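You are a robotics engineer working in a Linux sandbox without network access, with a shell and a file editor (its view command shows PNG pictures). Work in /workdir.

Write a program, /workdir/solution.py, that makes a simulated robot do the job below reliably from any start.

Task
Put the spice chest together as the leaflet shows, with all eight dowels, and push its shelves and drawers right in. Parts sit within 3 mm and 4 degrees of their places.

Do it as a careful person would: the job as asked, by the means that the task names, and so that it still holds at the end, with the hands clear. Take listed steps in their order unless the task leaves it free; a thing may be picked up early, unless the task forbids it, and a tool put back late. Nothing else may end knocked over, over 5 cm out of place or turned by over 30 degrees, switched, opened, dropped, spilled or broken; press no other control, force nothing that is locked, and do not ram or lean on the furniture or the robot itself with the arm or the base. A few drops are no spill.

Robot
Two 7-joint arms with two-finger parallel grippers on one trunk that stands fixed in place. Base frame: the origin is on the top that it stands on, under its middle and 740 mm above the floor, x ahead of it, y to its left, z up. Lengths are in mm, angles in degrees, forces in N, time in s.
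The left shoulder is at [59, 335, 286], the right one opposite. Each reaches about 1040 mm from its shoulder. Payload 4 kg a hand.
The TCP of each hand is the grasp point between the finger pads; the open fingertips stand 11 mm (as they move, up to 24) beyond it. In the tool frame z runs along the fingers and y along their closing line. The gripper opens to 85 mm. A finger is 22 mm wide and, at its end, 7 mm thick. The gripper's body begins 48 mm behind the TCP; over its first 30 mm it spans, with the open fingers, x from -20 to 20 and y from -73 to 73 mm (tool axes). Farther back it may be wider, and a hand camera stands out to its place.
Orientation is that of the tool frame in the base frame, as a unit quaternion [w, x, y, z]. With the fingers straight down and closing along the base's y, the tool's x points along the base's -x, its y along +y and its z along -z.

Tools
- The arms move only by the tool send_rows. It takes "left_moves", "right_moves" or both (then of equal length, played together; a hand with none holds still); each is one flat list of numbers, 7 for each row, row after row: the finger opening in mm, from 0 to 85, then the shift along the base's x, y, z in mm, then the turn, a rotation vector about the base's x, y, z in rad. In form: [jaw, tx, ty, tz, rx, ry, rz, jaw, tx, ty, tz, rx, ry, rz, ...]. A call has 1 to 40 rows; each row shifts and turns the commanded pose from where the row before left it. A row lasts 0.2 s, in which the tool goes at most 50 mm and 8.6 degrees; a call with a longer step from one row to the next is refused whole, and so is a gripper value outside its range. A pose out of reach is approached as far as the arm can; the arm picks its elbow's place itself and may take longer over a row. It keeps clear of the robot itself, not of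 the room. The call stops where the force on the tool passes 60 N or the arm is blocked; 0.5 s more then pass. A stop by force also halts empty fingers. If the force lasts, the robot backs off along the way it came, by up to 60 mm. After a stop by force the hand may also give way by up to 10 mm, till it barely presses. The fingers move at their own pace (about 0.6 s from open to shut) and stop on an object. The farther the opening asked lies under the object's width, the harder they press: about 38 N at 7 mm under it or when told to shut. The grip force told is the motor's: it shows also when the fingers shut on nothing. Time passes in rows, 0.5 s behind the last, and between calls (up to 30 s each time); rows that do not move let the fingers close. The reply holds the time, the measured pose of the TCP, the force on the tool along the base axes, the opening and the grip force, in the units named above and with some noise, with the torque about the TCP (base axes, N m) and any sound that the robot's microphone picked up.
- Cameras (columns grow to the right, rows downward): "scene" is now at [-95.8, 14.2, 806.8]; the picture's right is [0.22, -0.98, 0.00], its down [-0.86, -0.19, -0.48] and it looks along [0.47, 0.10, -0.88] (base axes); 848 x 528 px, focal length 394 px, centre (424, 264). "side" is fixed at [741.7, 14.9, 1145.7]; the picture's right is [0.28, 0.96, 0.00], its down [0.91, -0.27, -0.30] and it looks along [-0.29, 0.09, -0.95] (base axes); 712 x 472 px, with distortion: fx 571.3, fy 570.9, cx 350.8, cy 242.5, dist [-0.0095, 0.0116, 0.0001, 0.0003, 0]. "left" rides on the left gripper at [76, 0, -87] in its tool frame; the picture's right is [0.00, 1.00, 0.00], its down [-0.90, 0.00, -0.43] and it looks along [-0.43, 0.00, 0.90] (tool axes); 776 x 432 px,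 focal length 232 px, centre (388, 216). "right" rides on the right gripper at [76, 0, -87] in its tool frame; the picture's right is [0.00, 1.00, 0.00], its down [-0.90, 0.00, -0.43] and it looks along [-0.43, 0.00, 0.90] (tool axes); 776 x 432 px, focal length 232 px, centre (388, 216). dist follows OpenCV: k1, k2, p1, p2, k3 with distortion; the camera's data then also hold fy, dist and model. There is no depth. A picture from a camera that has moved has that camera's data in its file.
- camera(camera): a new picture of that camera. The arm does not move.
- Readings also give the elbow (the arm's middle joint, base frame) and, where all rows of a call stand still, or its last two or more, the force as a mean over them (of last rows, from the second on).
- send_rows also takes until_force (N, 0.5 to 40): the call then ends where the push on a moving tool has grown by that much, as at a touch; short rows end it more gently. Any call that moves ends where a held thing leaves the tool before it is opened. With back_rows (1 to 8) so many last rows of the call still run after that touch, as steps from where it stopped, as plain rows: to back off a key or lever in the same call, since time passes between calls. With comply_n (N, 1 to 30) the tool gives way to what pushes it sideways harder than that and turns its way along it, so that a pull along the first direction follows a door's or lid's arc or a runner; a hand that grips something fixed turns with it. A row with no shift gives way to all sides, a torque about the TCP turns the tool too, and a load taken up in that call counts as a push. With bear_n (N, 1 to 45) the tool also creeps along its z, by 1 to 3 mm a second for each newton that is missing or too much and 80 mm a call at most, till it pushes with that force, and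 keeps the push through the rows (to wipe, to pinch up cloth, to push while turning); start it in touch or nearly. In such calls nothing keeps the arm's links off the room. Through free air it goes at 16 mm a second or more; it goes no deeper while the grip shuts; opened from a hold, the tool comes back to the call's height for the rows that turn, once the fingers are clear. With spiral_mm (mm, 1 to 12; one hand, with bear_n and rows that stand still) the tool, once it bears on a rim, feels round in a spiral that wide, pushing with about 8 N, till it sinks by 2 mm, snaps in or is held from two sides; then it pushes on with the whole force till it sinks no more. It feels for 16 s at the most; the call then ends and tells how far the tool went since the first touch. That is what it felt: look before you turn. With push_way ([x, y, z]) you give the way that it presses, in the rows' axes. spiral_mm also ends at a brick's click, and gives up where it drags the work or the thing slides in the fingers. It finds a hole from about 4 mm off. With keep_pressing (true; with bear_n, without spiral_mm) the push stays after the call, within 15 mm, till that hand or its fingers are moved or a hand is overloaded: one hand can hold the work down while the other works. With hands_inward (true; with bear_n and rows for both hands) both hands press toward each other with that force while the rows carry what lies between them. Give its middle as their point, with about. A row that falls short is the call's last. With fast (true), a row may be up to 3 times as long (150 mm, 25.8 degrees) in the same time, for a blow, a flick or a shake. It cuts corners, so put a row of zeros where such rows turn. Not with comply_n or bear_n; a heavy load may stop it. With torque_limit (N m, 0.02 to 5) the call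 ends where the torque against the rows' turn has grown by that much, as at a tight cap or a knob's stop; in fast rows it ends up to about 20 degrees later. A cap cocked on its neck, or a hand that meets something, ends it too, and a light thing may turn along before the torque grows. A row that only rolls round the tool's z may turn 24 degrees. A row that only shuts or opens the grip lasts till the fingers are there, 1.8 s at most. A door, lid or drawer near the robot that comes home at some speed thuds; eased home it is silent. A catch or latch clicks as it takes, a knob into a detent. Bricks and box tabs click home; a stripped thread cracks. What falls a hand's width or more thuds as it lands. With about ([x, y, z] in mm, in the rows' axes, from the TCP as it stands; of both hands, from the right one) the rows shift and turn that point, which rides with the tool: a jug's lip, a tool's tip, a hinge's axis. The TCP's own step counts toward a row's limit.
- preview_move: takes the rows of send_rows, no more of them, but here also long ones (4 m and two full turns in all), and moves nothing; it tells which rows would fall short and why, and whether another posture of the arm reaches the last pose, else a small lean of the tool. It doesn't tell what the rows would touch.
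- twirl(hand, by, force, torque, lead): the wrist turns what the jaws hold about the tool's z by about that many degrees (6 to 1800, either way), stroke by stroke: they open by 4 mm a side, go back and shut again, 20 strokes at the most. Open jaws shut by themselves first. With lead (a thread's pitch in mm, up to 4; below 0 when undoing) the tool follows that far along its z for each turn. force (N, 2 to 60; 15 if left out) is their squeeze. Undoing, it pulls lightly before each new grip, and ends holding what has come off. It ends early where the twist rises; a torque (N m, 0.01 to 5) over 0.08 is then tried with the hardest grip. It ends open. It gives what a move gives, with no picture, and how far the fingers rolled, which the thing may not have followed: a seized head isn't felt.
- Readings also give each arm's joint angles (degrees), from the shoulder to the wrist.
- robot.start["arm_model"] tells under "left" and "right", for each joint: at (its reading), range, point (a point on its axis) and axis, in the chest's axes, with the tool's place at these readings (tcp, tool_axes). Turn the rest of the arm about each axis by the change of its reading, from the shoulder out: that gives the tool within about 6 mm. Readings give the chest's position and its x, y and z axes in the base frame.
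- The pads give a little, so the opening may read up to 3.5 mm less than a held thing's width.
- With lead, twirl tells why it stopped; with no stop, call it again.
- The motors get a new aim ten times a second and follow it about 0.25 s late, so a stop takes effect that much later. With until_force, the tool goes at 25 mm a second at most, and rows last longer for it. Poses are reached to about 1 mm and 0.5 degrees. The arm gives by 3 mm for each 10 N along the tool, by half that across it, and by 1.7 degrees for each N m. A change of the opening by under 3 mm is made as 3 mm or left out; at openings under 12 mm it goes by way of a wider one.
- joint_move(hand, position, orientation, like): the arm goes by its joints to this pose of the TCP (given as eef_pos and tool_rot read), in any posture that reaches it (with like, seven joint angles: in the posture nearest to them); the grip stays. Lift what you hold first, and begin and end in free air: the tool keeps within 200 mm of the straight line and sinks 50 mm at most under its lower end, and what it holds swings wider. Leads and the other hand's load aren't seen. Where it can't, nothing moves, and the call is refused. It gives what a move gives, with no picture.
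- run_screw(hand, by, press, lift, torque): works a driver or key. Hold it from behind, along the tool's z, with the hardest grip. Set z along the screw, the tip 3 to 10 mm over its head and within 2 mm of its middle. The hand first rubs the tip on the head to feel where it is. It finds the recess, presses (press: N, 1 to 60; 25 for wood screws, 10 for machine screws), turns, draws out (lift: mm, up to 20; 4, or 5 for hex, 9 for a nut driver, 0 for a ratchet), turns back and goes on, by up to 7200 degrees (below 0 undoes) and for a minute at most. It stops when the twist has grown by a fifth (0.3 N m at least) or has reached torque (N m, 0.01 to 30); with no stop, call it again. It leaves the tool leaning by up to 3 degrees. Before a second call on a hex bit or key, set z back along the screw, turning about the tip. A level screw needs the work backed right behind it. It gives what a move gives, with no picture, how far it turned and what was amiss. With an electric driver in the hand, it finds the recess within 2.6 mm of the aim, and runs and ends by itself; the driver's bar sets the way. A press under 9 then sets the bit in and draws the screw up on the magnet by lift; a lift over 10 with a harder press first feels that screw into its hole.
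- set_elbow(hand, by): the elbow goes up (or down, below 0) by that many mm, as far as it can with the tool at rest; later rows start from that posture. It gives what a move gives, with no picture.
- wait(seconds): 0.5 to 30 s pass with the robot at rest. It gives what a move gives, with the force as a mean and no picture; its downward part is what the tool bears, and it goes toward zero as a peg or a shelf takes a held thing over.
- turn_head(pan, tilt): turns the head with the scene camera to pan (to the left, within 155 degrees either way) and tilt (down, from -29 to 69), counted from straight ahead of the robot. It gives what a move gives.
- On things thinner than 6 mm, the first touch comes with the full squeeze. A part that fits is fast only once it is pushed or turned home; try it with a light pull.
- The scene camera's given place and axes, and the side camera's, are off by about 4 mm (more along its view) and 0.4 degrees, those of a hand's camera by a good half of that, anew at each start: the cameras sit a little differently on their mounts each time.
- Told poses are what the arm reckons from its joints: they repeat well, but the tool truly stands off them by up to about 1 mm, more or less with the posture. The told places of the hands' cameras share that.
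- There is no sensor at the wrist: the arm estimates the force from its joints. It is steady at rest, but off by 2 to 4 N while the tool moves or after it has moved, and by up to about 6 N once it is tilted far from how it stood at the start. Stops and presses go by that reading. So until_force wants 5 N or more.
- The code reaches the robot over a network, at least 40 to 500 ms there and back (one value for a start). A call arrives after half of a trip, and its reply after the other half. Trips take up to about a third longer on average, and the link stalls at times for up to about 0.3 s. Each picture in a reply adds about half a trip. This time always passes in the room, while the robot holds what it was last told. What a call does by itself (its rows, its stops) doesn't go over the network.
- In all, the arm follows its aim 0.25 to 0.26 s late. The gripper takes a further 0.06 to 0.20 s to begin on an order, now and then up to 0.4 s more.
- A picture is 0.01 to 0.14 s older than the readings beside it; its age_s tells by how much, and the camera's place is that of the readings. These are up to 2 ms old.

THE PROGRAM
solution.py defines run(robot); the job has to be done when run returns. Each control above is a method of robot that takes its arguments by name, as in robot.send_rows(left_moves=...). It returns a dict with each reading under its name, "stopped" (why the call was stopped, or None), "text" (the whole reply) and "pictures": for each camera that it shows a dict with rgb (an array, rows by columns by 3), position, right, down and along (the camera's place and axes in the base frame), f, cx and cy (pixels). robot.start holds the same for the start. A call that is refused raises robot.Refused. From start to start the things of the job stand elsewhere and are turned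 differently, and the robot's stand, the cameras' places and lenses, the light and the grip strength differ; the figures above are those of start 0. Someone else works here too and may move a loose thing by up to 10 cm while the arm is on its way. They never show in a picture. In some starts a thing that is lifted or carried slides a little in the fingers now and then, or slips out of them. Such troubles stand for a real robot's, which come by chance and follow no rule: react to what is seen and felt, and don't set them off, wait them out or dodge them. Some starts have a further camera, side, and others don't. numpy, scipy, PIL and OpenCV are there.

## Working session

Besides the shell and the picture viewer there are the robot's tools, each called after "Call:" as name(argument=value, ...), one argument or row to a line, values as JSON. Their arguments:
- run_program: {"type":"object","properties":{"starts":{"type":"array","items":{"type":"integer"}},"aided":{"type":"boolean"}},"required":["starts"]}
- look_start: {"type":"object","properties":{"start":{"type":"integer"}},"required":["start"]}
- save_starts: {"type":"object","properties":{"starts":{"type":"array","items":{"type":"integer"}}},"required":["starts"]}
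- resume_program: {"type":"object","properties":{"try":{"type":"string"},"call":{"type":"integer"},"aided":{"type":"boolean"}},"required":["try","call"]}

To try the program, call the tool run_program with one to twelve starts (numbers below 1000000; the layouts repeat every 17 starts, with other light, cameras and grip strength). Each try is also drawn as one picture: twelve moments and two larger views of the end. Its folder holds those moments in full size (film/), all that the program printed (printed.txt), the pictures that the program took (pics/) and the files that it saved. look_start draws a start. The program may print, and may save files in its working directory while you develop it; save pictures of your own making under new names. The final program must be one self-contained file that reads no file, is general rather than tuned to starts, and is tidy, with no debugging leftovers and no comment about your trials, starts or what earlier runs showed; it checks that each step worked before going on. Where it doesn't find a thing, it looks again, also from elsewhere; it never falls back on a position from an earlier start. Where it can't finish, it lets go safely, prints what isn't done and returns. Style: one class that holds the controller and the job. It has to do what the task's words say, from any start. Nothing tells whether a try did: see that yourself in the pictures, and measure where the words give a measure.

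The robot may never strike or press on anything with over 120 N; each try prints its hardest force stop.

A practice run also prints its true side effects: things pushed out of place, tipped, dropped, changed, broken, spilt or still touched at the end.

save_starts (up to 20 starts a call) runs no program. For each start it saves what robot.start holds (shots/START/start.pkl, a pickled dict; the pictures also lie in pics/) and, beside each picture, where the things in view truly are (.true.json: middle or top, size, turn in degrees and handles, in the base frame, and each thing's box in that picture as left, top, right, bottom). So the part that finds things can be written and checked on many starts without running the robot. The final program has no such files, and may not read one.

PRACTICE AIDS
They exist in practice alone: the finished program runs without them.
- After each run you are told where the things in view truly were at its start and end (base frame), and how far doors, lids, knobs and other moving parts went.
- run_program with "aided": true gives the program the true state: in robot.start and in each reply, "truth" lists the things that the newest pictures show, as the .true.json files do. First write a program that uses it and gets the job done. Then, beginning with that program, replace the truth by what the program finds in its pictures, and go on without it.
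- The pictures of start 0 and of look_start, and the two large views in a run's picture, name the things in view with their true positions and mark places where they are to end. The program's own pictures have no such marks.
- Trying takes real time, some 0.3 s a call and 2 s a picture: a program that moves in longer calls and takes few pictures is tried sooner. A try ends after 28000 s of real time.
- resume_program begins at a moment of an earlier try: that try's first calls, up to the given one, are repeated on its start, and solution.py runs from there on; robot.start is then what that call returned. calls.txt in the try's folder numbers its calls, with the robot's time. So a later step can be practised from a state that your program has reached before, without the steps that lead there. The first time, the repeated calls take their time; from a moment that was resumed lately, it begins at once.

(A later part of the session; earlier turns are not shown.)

View /tmp/m.png

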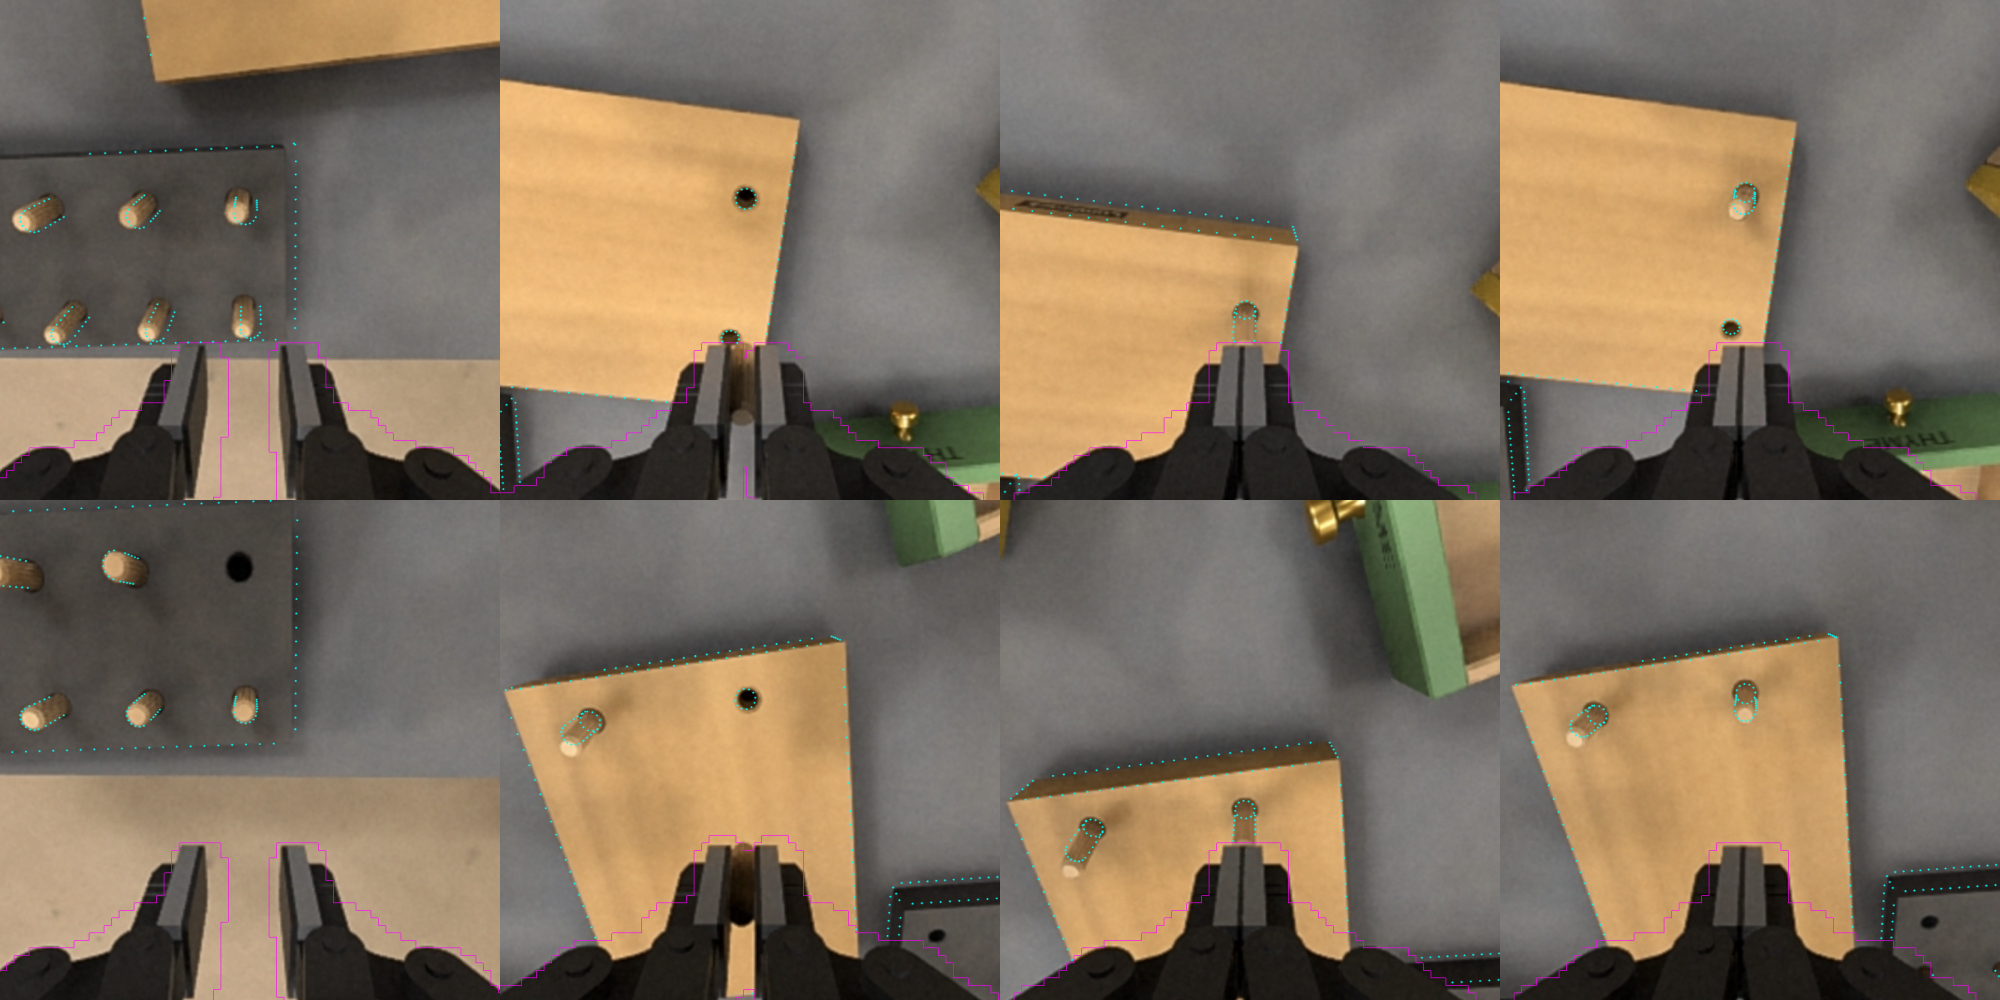

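```bash
cd /workdir && ls && cat src/00_head.py src/10_arm.py
```

```text
__pycache__
dev
pics
runs
shots
solution.py
src
start0
"""Puts the spice chest together with two arms and their hand cameras.

Lengths are in mm and angles in degrees; a pose is a 4 x 4 matrix in the base frame.
A part's own frame lies under its middle, with x across the chest, y to its back and z up.
"""
import itertools

import cv2
import numpy as np
from scipy import fft
from scipy.spatial import ConvexHull
from scipy.spatial.transform import Rotation


def shift(x=0.0, y=0.0, z=0.0):
    pose = np.eye(4)
    pose[:3, 3] = x, y, z
    return pose


def turn(axis, angle):
    pose = np.eye(4)
    pose[:3, :3] = Rotation.from_euler(axis, angle, degrees=True).as_matrix()
    return pose


def nudge(step):
    """The pose of a shift and a rotation vector, given as six numbers."""
    pose = shift(*step[:3])
    pose[:3, :3] = Rotation.from_rotvec(step[3:6], degrees=True).as_matrix()
    return pose


def change(start, end):
    """The shift and the rotation vector from one pose to another, in the outer axes."""
    twist = Rotation.from_matrix(end[:3, :3] @ start[:3, :3].T).as_rotvec(degrees=True)
    return np.r_[end[:3, 3] - start[:3, 3], twist]


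def changed(pose, step):
    """The pose that such a change leads to."""
    return shift(*(pose[:3, 3] + step[:3])) @ nudge([0, 0, 0, *step[3:]]) @ shift(*-pose[:3, 3]) @ pose


def carry(pose, points):
    return np.asarray(points, float) @ pose[:3, :3].T + pose[:3, 3]


def heading(pose):
    return np.degrees(np.arctan2(pose[1, 0], pose[0, 0]))


def unit(vectors):
    return vectors / np.maximum(np.linalg.norm(vectors, axis=-1, keepdims=True), 1e-9)


def lattice(*axes):
    return np.array(list(itertools.product(*axes)), float)


def tip(jaw):
    """How far the fingertips stand beyond the TCP at this opening."""
    return np.sqrt(57.15 ** 2 - (jaw / 2 - 5.4) ** 2) - 32.8


inverse = np.linalg.inv
HANDS = ('left', 'right')
DOWN = turn('y', 180)                       # fingers down, closing along y
UPPER_ARM, FOREARM, WRIST = 420.8, 314.4, 309.5
STIFFNESS = np.array([520, 520, 520, 520, 130, 130, 130])          # of the joints, N m per rad
PAD = 4.5                                   # radius of the balls that stand for the finger pads
CAMERA = np.array([76.0, 0, -87])           # a hand camera's place in the tool frame

# Each kind of thing as boxes (x0, x1, y0, y1, z0, z1).
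BOXES = {
    'plinth': [(-86, 86, -65, 65, 0, 26)],
    'side': [(-8, 8, -60, 60, 0, 148)],
    'back': [(-66.5, 66.5, -3, 3, 0, 147)],
    'shelf': [(-66.5, 66.5, -54, 54, 0, 8)],
    'top': [(-86, 86, -65, 65, 0, 18), (-70, 70, 16, 28, 18, 54)],
    'drawer': [(-61, 61, -54, -42, 0, 43), (-60.5, -54.5, -42, 54, 0, 41), (54.5, 60.5, -42, 54, 0, 41),
               (-54.5, 54.5, 48, 54, 0, 41), (-54.5, 54.5, -42, 48, 0, 5), (-6, 6, -72, -54, 15, 27)],
    'dowel': [(-4, 4, -4, 4, 0, 35)],
    'block': [(-73, 73, -40.5, 40.5, 0, 18)],
    'siderack': [(-65, 65, -67, 67, 0, 25)],
    'shelfrack': [(-71, 71, -81, 81, 0, 25)],
    'leaflet': [(-210, 210, 0, 3, 0, 300)],
    'stand': [(-210, 210, 0, 190, 0, 4)],
    'foot': [(-110, 55, -40, 40, 0, 115)],
    'pole': [(-24, 24, -18, 18, 0, 800)],
}
HOLES = {'plinth': lattice((-70, 70), (-35, 27), (26,)), 'side': lattice((0,), (-36, 26), (148,))}
DRAWERS = ('drawer red', 'drawer yellow', 'drawer green')          # from the bottom up, as in the leaflet

# What stands together at the start: each member's pose in the frame of its group.
GROUPS = {
    'plinth': {'plinth': shift()},
    'top': {'top': shift()},
    **{name: {name: shift()} for name in DRAWERS},
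    'block': {'block': shift(), **{f'dowel {i}': shift(x, y, 8) for i, (x, y) in
                                   enumerate(lattice((-54, -18, 18, 54), (-22, 22)))}},
    'siderack': {'siderack': shift(), 'side left': shift(-36, 0, 8), 'side right': shift(36, 0, 8)},
    'shelfrack': {'shelfrack': shift(), 'back': shift(0, 58, 8) @ turn('x', -3),
                  'shelf 0': shift(0, -54, 62) @ turn('x', 90), 'shelf 1': shift(0, 4, 62) @ turn('x', 90)},
    'stand': {'stand': shift(), 'leaflet': turn('x', -30)},
}
FIXED = {'foot': shift(), 'pole': shift(-10, 0, 100) @ turn('y', -12)}


class Unfinished(Exception):
    """A step of the job did not work."""


class SpiceChest:
    """The controller of both arms and the job that they do."""

    def __init__(self, robot):
        self.robot = robot
        self.state = robot.start
        self.arms = {hand: self.read_arm(hand) for hand in HANDS}
        for hand, arm in self.arms.items():
            tool, points, axes = self.chain(hand, np.zeros((1, 7)))
            arm.update(sign=np.sign(axes[0].sum(1)), upright=tool[0, :3, :3], shoulder=points[0, 1])
        self.aim = {hand: self.tool(hand) for hand in HANDS}
        self.jaw = dict.fromkeys(HANDS, 85.0)
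        self.mount = {hand: np.zeros(6) for hand in HANDS}
        self.where = dict(FIXED)
        self.group = {}
        self.held = dict.fromkeys(HANDS)
        self.outlines = {kind: self.outline(kind) for kind in BOXES}

    # ------------------------------------------------------------------ the arms' geometry

    def read_arm(self, hand):
        model = self.state['arm_model'][hand]
        trunk = np.array(self.state['chest position'])
        axis = unit(np.array(model['axis'], float))
        tool = shift(*(model['tcp'] + trunk))
        tool[:3, :3] = Rotation.from_matrix(np.transpose(model['tool_axes'])).as_matrix()
        return dict(at=np.array(model['at']), point=model['point'] + trunk, axis=axis, tool=tool,
                    range=np.array(model['range']), cross=np.cross(np.eye(3)[None], axis[:, None]))

    def joints(self, hand):
        return np.array(self.state[hand + '_joint angles'], float)

    def tool(self, hand):
        w, x, y, z = self.state[hand + '_tool_rot']
        pose = shift(*self.state[hand + '_eef_pos'])
        pose[:3, :3] = Rotation.from_quat([x, y, z, w]).as_matrix()
        return pose

    def force(self, hand):
        return np.array(self.state[hand + '_wrist_force'], float)

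    def chain(self, hand, postures):
        """The tool's poses, the joints' places and the joints' axes for many postures."""
        arm = self.arms[hand]
        angle = np.radians(postures - arm['at'])[:, :, None, None]
        turns = np.eye(3) + np.sin(angle) * arm['cross'] + (1 - np.cos(angle)) * (arm['cross'] @ arm['cross'])
        poses = np.tile(np.eye(4), (len(postures), 1, 1))
        rotation, offset = poses[:, :3, :3].copy(), 0
        points, axes = np.empty((2, len(postures), 7, 3))
        for i in range(7):
            points[:, i] = rotation @ arm['point'][i] + offset
            axes[:, i] = rotation @ arm['axis'][i]
            rotation = rotation @ turns[:, i]
            offset = points[:, i] - rotation @ arm['point'][i]
        poses[:, :3, :3], poses[:, :3, 3] = rotation, offset
        return poses @ arm['tool'], points, axes

    @staticmethod
    def jacobian(poses, points, axes):
        """Per joint, the tool's motion in m and rad for one rad."""
        return np.concatenate([np.cross(axes, poses[:, None, :3, 3] - points) / 1000, axes], 2)

    def follow(self, hand, postures, goals, rounds=3):
        """The postures that the least joint motion leads to at the goals, and what they miss by."""
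        for left in range(rounds, -1, -1):
            poses, points, axes = self.chain(hand, postures)
            miss = np.c_[(goals[:, :3, 3] - poses[:, :3, 3]) / 1000,
                         np.cross(poses[:, :3, :3], goals[:, :3, :3], axis=1).sum(2) / 2]
            if not left:
                return postures, 1000 * np.linalg.norm(miss, axis=1)
            motion = self.jacobian(poses, points, axes)
            pull = np.linalg.solve(motion.transpose(0, 2, 1) @ motion + 1e-6 * np.eye(6), miss[..., None])
            postures = postures + np.clip(np.degrees(motion @ pull)[..., 0], -25, 25)

    def postures(self, hand, goals, swivel, bend):
        """Postures for the goals, with the elbow swung from upright and the wrist bent one way."""
        arm = self.arms[hand]
        wrist = goals[:, :3, 3] - WRIST * goals[:, :3, 2] - arm['shoulder']
        span = np.clip(np.linalg.norm(wrist, axis=1, keepdims=True), 150, UPPER_ARM + FOREARM - 2)
        out = unit(wrist)
        aside = unit(np.cross([0, 0, 1.0], out))
        along = (UPPER_ARM ** 2 - FOREARM ** 2 + span ** 2) / (2 * span)
        swing = np.radians(swivel)[:, None]
        elbow = out * along + np.sqrt(UPPER_ARM ** 2 - along ** 2) * (
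            np.cross(out, aside) * np.cos(swing) + aside * np.sin(swing))
        lean = np.where((elbow[:, :2] * out[:, :2]).sum(1) < 0, -1, 1)
        first = np.c_[np.arctan2(lean * elbow[:, 1], lean * elbow[:, 0]), lean * np.arccos(elbow[:, 2] / UPPER_ARM)]
        upper = Rotation.from_euler('ZY', first)
        fore = unit(upper.inv().apply(out * span - elbow))
        second = np.c_[np.arctan2(fore[:, 1], fore[:, 0]), np.arccos(fore[:, 2])]
        rest = (upper * Rotation.from_euler('ZY', second)).inv().as_matrix() @ goals[:, :3, :3] @ arm['upright'].T
        third = np.c_[np.arctan2(bend * rest[:, 1, 2], bend * rest[:, 0, 2]),
                      bend * np.arccos(np.clip(rest[:, 2, 2], -1, 1)),
                      np.arctan2(bend * rest[:, 2, 1], -bend * rest[:, 2, 0])]
        return self.follow(hand, np.degrees(np.c_[first, second, third]) * arm['sign'], goals)

    @staticmethod
    def hand_balls(jaw):
        """The gripper and the wrist as balls (x, y, z, radius) in the tool frame."""
        end, half = tip(jaw), jaw / 2
        finger = [(x, half + 3.5, end - z, PAD) for x in (-7, 0, 7) for z in (4, 11, 18, 25, 32)]
        crank = np.radians(39 - 0.54 * jaw)
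        root, pivot = np.array([half + 7.8, end - 45]), np.array([30.6, -83.5])
        heel, knuckle = root + (17.9, -6.5), pivot + 31.7 * np.array([np.cos(crank), np.sin(crank)])
        links = [root + (1, 6), (root + heel) / 2, *np.linspace(heel, knuckle, 5), (knuckle + pivot) / 2]
        finger += [(x, y, z, 8) for x in (-7, 7) for y, z in links]
        finger += [(x, y, z, 8) for x in (-12, 12) for y, z in np.linspace(root, (13.2, -77.5), 5)[:3]]
        body = [(0, -15, -66, 22), (0, 15, -66, 22), (0, 0, -110, 38), (0, 0, -135, 40)]
        body += [(0, 0, z, 46) for z in range(-170, -311, -35)]
        body += [(52, y, -165, 26) for y in (-22, 0, 22)] + [(48, 0, -112, 22), (81, 0, -99, 27)]
        return np.array(finger + [(x, -y, z, r) for x, y, z, r in finger] + body, float)

    def balls(self, hand, postures, extra):
        """The arm's links, followed by balls that ride on the tool, for many postures."""
        poses, points, _ = self.chain(hand, postures)
        links = []
        for start, end, count, radius in ((1, 3, 9, 54), (3, 5, 8, 48)):
            share = np.linspace(0.3 if start == 1 else 0.1, 1, count)[:, None]
            centres = points[:, None, start] * (1 - share) + points[:, None, end] * share
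            links.append(np.concatenate([centres, np.full((len(postures), count, 1), radius)], 2))
        riding = extra[:, :3] @ poses[:, :3, :3].transpose(0, 2, 1) + poses[:, None, :3, 3]
        radii = np.broadcast_to(extra[:, 3:], (len(postures), len(extra), 1))
        return np.concatenate(links + [np.concatenate([riding, radii], 2)], 1)

    def column(self, hand):
        """The arm's foot, up to its shoulder, as balls."""
        x, y, _ = self.arms[hand]['point'][0]
        return np.array([(x, y, z, 52) for z in range(20, 301, 40)], float)

    def body(self, hand):
        """The whole arm as it stands now, as balls."""
        arm = self.balls(hand, self.joints(hand)[None], self.hand_balls(self.state[hand + '_opening']))[0]
        return np.r_[self.column(hand), arm]
```

```bash
cd /workdir && cat src/20_see.py src/25_search.py
```

```text
    # ------------------------------------------------------------------ seeing

    @staticmethod
    def kind(name):
        return name.split()[0]

    @staticmethod
    def outline(kind):
        """Points on the edges of a kind of thing: place, direction, both faces' normals, weight, round or not."""
        samples = []

        def ring(centre, radius, count, weight, wall):
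            for angle in np.linspace(0, 2 * np.pi, count, endpoint=False):
                out = np.array([np.cos(angle), np.sin(angle), 0])
                samples.append([*(centre + radius * out), -out[1], out[0], 0, 0, 0, 1,
                                *(out if wall else (0, 0, 1)), weight, wall])

        if kind == 'dowel':
            ring(np.array([0, 0, 34.4]), 3.8, 16, 1, True)
            for angle, z in lattice(np.arange(0, 360, 20), (14, 18, 22, 26, 30)):
                faces = [turn('z', angle + half)[:3, 0] for half in (-10, 10)]
                samples.append([*carry(turn('z', angle), (4, 0, z)), 0, 0, 1, *faces[0], *faces[1], 1, True])
            return np.array(samples, float)
        boxes = np.reshape(BOXES[kind], (-1, 3, 2))[:4]
        for number, box in enumerate(boxes):
            crest = kind == 'top' and number == 1
            for axis, first, second in itertools.product(range(3), (0, 1), (0, 1)):
                i, j = (axis + 1) % 3, (axis + 2) % 3
                length = box[axis, 1] - box[axis, 0]
                count = int(np.clip(length / 5, 2, 24))
                for share in (np.arange(count) + 0.5) / count * 0.92 + 0.04:
                    point = np.empty(3)
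                    point[[axis, i, j]] = box[axis, 0] + share * length, box[i, first], box[j, second]
                    if crest:
                        point[2] = 18 + (point[2] - 18) * (1 - 14 / 36 * (point[0] / 70) ** 2)
                    normals = np.eye(3)[[i, j]] * [[2 * first - 1], [2 * second - 1]]
                    probes = point + 0.8 * np.array([normals[0] - normals[1], normals[1] - normals[0]])
                    buried = ((probes[:, None] > boxes[..., 0]) & (probes[:, None] < boxes[..., 1])).all(2)
                    if not np.delete(buried, number, 1).any():
                        samples.append([*point, *np.eye(3)[axis], *normals.ravel(), 1, False])
        for hole in HOLES.get(kind, ()):
            ring(hole - (0, 0, 0.7), 3.9, 12, 2, False)
        return np.array(samples, float)

    def solids(self, names, poses=None):
        """The boxes of these things, each as the pose of its middle and its half sizes."""
        found = []
        for name in names:
            for box in np.reshape(BOXES[self.kind(name)], (-1, 3, 2)):
                pose = (poses or self.where)[name] @ shift(*box.mean(1))
                found.append((pose, np.diff(box)[:, 0] / 2))
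        return found

    def view(self, hand, picture):
        """A picture with its camera's pose and a mask of what the robot does not hide."""
        camera = shift(*picture['position'])
        camera[:3, :3] = Rotation.from_matrix(
            np.transpose([picture[key] for key in ('right', 'down', 'along')])).as_matrix()
        rgb = picture['rgb'].astype(np.float32)
        height, width = rgb.shape[:2]
        rows, columns = np.mgrid[2:height:4, 2:width:4]
        rays = unit(np.dstack([columns - picture['cx'], rows - picture['cy'], np.full(rows.shape, picture['f'])]))
        balls = np.concatenate([self.body(each) for each in HANDS])
        centres = carry(inverse(camera), balls[:, :3])
        distance = np.linalg.norm(centres, axis=1)
        apart = distance > balls[:, 3] + 30
        limit = np.sqrt(distance[apart] ** 2 - (balls[apart, 3] + 1.5) ** 2)
        hidden = (rays @ centres[apart].T > limit).any(2)
        clear = cv2.resize((~hidden).astype(np.uint8), (width, height), interpolation=cv2.INTER_NEAREST)
        clear = cv2.erode(clear, np.ones((7, 7), np.uint8), borderType=cv2.BORDER_CONSTANT, borderValue=0)
        tones = np.log(rgb + 10) @ np.float32([[1 / 3, 1, -0.5], [1 / 3, 0, 1], [1 / 3, -1, -0.5]])
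        plain = tones[:height // 2:4, ::4].reshape(-1, 3)
        plain = plain[(plain[:, 0] > 4) & (np.abs(plain[:, 2]) < 0.12)]
        grey = np.median(plain[plain[:, 1] <= np.percentile(plain[:, 1], 15)], 0) if len(plain) else (4.7, 0, 0)
        return dict(hand=hand, camera=camera, grey=grey, f=picture['f'], centre=np.array([picture['cx'], picture['cy']]),
                    rgb=cv2.GaussianBlur(rgb, (0, 0), 0.5), tones=cv2.GaussianBlur(tones, (0, 0), 0.8),
                    clear=clear, tool=self.tool(hand))

    def snap(self, hand):
        return self.view(hand, self.robot.camera(camera=hand)['pictures'][hand])

    def eye(self, view, mount=None):
        return view['camera'] @ nudge(self.mount[view['hand']] if mount is None else mount)

    def project(self, view, points, mount=None):
        seen = carry(inverse(self.eye(view, mount)), points)
        return view['centre'] + view['f'] * seen[..., :2] / np.maximum(seen[..., 2:], 1)

    @staticmethod
    def sample(image, pixels, method=cv2.INTER_LINEAR):
        at = np.clip(pixels - 0.5, -9, 4000).astype(np.float32).reshape(len(pixels), -1, 2)
        values = cv2.remap(image, at[..., 0], at[..., 1], method)
        return values.reshape(pixels.shape[:-1] + image.shape[2:])

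    def in_sight(self, view, points, solids):
        """Which points lie in the picture, with neither the robot nor a box before them."""
        seen = self.sample(view['clear'], self.project(view, points), cv2.INTER_NEAREST) > 0
        eye = self.eye(view)[:3, 3]
        for pose, half in solids:
            origin = carry(inverse(pose), eye)
            rays = (points - eye) @ pose[:3, :3]
            rays = np.where(np.abs(rays) < 1e-6, 1e-6, rays)
            ends = (np.array([0.4 - half, half - 0.4])[:, None] - origin) / rays
            enter, leave = ends.min(0).max(1), ends.max(0).min(1)
            seen &= ~((enter < leave) & (enter > 0) & (enter < 1 - 2 / np.linalg.norm(rays, axis=1)))
        return seen

    def edges(self, view, samples, solids, span):
        """Finds the picture's edge beside each visible sample, within span pixels."""
        points, eye = samples[:, :3], self.eye(view)[:3, 3]
        sight = unit(eye - points)
        facing = np.sort([(samples[:, 6:9] * sight).sum(1), (samples[:, 9:12] * sight).sum(1)], 0)
        usable = np.where(samples[:, 13] > 0, (facing[0] < 0) & (facing[1] > 0),
                          (facing[1] > 0.08) & ((facing[0] < 0) | (facing[0] > 0.08)))
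        index = np.flatnonzero(usable)
        if len(index):
            index = index[self.in_sight(view, points[index], solids)]
        if not len(index):
            return None
        pixels = self.project(view, points[index])
        across = unit(self.project(view, points[index] + samples[index, 3:6] * 0.1) - pixels)[:, ::-1] * (1, -1)
        steps = np.arange(-span - 1, span + 1.01, 0.25)
        profile = self.sample(view['rgb'], pixels[:, None] + across[:, None] * steps[:, None], cv2.INTER_CUBIC)
        slope = profile[:, 6:] - profile[:, :-6]
        strength, steps = np.linalg.norm(slope, axis=2), steps[3:-3]
        peaks = (strength[:, 1:-1] >= strength[:, :-2]) & (strength[:, 1:-1] > strength[:, 2:])
        best = 1 + (np.sqrt(strength[:, 1:-1]) * peaks * np.exp(-0.7 * (steps[1:-1] / span) ** 2)).argmax(1)
        row = np.arange(len(best))
        before, peak, after = (strength[row, best + k] for k in (-1, 0, 1))
        offset = steps[best] + 0.125 * np.clip((before - after) / np.minimum(before - 2 * peak + after, -1e-6), -1, 1)
        contrast = peak / (profile[row, best + 3].mean(1) + 40) * peaks[row, best - 1]
        return dict(index=index, pixels=pixels + across * offset[:, None], across=across,
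                    sign=np.sign(slope[row, best].sum(1)), trust=np.clip((contrast - 0.05) / 0.15, 0, 1))

    def fit(self, members, pose, views, leeway=(9, 9, 0, 0, 0, 5), spans=(6, 3, 2), mount=None):
        """Lays things that move as one onto the pictures' edges.

        members gives their poses in a common frame and pose the guess for that frame, which may be off by
        leeway along and about its own axes. With mount, the camera's seat is fitted too, within that leeway.
        Returns the pose, the share of its edges that the pictures bear out, and how many were in sight.
        """
        parts = []
        for name, place in members.items():
            part = self.outlines[self.kind(name)].copy()
            part[:, :3] = carry(place, part[:, :3])
            part[:, 3:12] = (part[:, 3:12].reshape(-1, 3) @ place[:3, :3].T).reshape(-1, 9)
            parts.append(part)
        local = np.concatenate(parts)
        others = self.solids([name for name in self.where if name not in members])
        hand = views[0]['hand']
        seat = self.mount[hand].copy()
        prior = np.r_[leeway, np.zeros(6) if mount is None else mount, 0.3]
        free, values = np.flatnonzero(prior), np.zeros(13)

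        def misses(values):
            points = carry(pose @ nudge(values), local[:, :3])
            seats = None if mount is None else seat + values[6:12]
            return np.concatenate([
                ((self.project(view, points[seen['index']], seats) - seen['pixels']) * seen['across']).sum(1)
                - values[12] * seen['sign'] for view, seen in found])

        for span in spans:
            now = pose @ nudge(values)
            samples = local.copy()
            samples[:, :3] = carry(now, local[:, :3])
            samples[:, 3:12] = (local[:, 3:12].reshape(-1, 3) @ now[:3, :3].T).reshape(-1, 9)
            own = [name for name in members if self.kind(name) != 'dowel']
            solids = others + self.solids(own, {name: now @ members[name] for name in members})
            found = [(view, seen) for view in views if (seen := self.edges(view, samples, solids, span))]
            if not found:
                return pose, 0.0, 0
            weight = np.concatenate([local[seen['index'], 12] for _, seen in found])
            trust = np.concatenate([seen['trust'] for _, seen in found])
            miss = misses(values)
            slopes = np.transpose([(misses(values + 0.02 * np.eye(13)[k]) - miss) / 0.02 for k in free])
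            step = np.zeros(len(free))
            for scale in np.geomspace(span / 2, span / 6, 5):
                heed = weight * trust / (1 + ((miss + slopes @ step) / scale) ** 2) ** 2 / (span / 3) ** 2
                normal = slopes.T @ (slopes * heed[:, None]) + np.diag(prior[free] ** -2.0)
                step = -np.linalg.solve(normal, slopes.T @ (heed * miss) + values[free] / prior[free] ** 2)
            values[free] += step
            if mount is not None:
                self.mount[hand] = seat + values[6:12]
        agree = np.minimum(2 * trust, 1) * (np.abs(miss + slopes @ step) < 0.9)
        return pose @ nudge(values), float(agree @ weight / weight.sum()), len(weight)

    def layer(self, views, z, corner, shape, grain):
        """What the pictures show of a level plane: its edges, by doubled angle, and its three tones."""
        xs, ys = np.meshgrid(*(corner[k] + grain * np.arange(2 * shape[k]) / 2 for k in (0, 1)), indexing='ij')
        points = np.dstack([xs, ys, np.full(xs.shape, z)])
        total, weights = np.zeros((*xs.shape, 5), np.float32), np.full(xs.shape, 0.05, np.float32)
        for view in views:
            pixels = self.project(view, points)
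            rays = self.eye(view)[:3, 3] - points
            steep = np.maximum(rays[..., 2], 0) / np.linalg.norm(rays, axis=2)
            weight = cv2.erode(self.sample(view['clear'], pixels, cv2.INTER_NEAREST), np.ones((5, 5), np.uint8))
            weight = weight * steep ** 4 * (self.eye(view)[:3, 2] @ -rays.transpose(0, 2, 1) > 20)
            tones = cv2.GaussianBlur(self.sample(view['tones'], pixels), (0, 0), 0.8)
            gx, gy = (cv2.Sobel(tones, cv2.CV_32F, k, 1 - k) / 4 for k in (0, 1))
            xx, yy, xy = (gx * gx).sum(2), (gy * gy).sum(2), (gx * gy).sum(2)
            edge = np.dstack([xx - yy, 2 * xy]) / (xx + yy + 0.02)[..., None]
            total += np.dstack([edge, tones - view['grey']]) * weight[..., None]
            weights += weight
        total /= weights[..., None]
        total[..., :2] = cv2.GaussianBlur(total[..., :2], (0, 0), 1.0)
        return total[::2, ::2]

    @staticmethod
    def pattern(group):
        """What marks a group from above: level outlines, and spots whose tone differs from that beside them."""
        def frame(x0, x1, y0, y1):
            xs, ys = np.arange(x0 + 2, x1, 3), np.arange(y0 + 2, y1, 3)
            return np.r_[lattice(xs, (y0, y1), (90,)), lattice((x0, x1), ys, (0,))]

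        def around(points, radius):
            return (points[:, None] + radius * lattice((-1, 1), (-1, 1))).reshape(-1, 2)

        wood = lattice(range(-75, 76, 15), (-55, 55)), lattice(range(-75, 76, 15), (-75, 75)), (0, 0.5, 0)
        across = range(-54, 55, 6)
        if group == 'plinth':
            holes = HOLES['plinth'][:, :2]
            return [(26, frame(-86, 86, -65, 65))], [(26, *wood), (26, holes, around(holes, 7), (-0.3, 0, 0))]
        if group == 'top':
            return [(18, frame(-86, 86, -65, 65)), (50, lattice(across, (16, 28), (90,)))], [(18, *wood)]
        if group in DRAWERS:
            warm, green = {'red': (0.3, -0.25), 'yellow': (0.35, 0.2), 'green': (-0.35, 0.2)}[group.split()[1]]
            front = 42, lattice(across, (-48,)), lattice(across, (-10, 10, 30))
            return [(42, frame(-61, 61, -54, 54))], [(*front, (0, warm, 0)), (*front, (0, 0, green))]
        if group == 'block':
            heads = np.array([pose[:2, 3] for pose in GROUPS['block'].values()])[1:]
            return [(18, frame(-73, 73, -40, 40))], [(38, heads, around(heads, 11), (0.45, 0.25, 0))] * 2
        if group == 'siderack':
            holes = lattice((-36, 36), (-36, 26))
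            return ([(156, frame(x - 8, x + 8, -60, 60)) for x in (-36, 36)],
                    [(156, holes, np.r_[holes + (0, 11), holes - (0, 11)], (-0.5, 0, 0))])
        if group == 'shelfrack':
            rims = lattice(across, (-58, 0))
            return ([(116, np.r_[frame(-66, 66, -62, -54), frame(-66, 66, -4, 4)]), (155, frame(-66, 66, 63, 69))],
                    [(116, rims, np.r_[rims + (0, 12), rims - (0, 12)], (0.45, 0, 0))])
        along = range(-200, 201, 10)
        return ([(3, lattice(along, (0,), (90,))), (260, lattice(along, (150,), (90,))),
                 (130, lattice((-210, 210), range(65, 86, 5), (0,)))],
                [(10, lattice(along, (20,)), lattice(along, (-20,)), (0.4, 0, 0))])

    def search(self, group, views, middle=(450, -30), reach=(560, 720), count=4):
        """The likeliest poses of a group within reach of a place, best first, each with its score."""
        lines, spots = self.pattern(group)
        grain = 8.0 if group == 'stand' else 3.5
        margin = 280 if group == 'stand' else 115
        shape = tuple(fft.next_fast_len(int(2 * (each + margin) / grain), True) for each in reach)
        corner = np.array(middle) - grain * np.array(shape) / 2
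        spectra = {z: fft.rfft2(self.layer(views, z, corner, shape, grain), axes=(0, 1))
                   for z in {term[0] for term in lines + spots}}

        def stencil(points, values, yaw):
            cells = -(points @ turn('z', yaw)[:2, :2].T) / grain
            image, low = np.zeros(shape, np.float32), np.floor(cells).astype(int)
            for step in lattice((0, 1), (0, 1)).astype(int):
                share = np.prod(1 - np.abs(cells - low - step), axis=1)
                np.add.at(image, tuple(((low + step) % shape).T), values * share / len(points))
            return fft.rfft2(image)

        best, yaws = np.full(shape, -1.0), np.zeros(shape)
        for yaw in range(0, 360, 5):
            terms = []
            for z, line in lines:
                doubled = np.radians(2 * (line[:, 2] + yaw))
                terms.append(1.5 * sum(spectra[z][..., k] * stencil(line[:, :2], wave(doubled), yaw)
                                       for k, wave in enumerate((np.cos, np.sin))))
            for z, inner, outer, tone in spots:
                terms.append(spectra[z][..., 2:] @ np.float32(np.divide(tone, np.dot(tone, tone)))
                             * (stencil(inner, 1, yaw) - stencil(outer, 1, yaw)))
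            score = np.mean([np.clip(fft.irfft2(term, shape), -0.5, 1) for term in terms], 0)
            yaws[score > best] = yaw
            best = np.maximum(best, score)
        places = corner + grain * np.dstack(np.meshgrid(*map(np.arange, shape), indexing='ij'))
        best[(np.abs(places - middle) > reach).any(2)] = -1
        found = []
        for _ in range(count):
            cell = np.unravel_index(best.argmax(), shape)
            found.append((shift(*places[cell]) @ turn('z', yaws[cell]), best[cell]))
            best[np.linalg.norm(places - places[cell], axis=2) < 25] = -1
        return found
```

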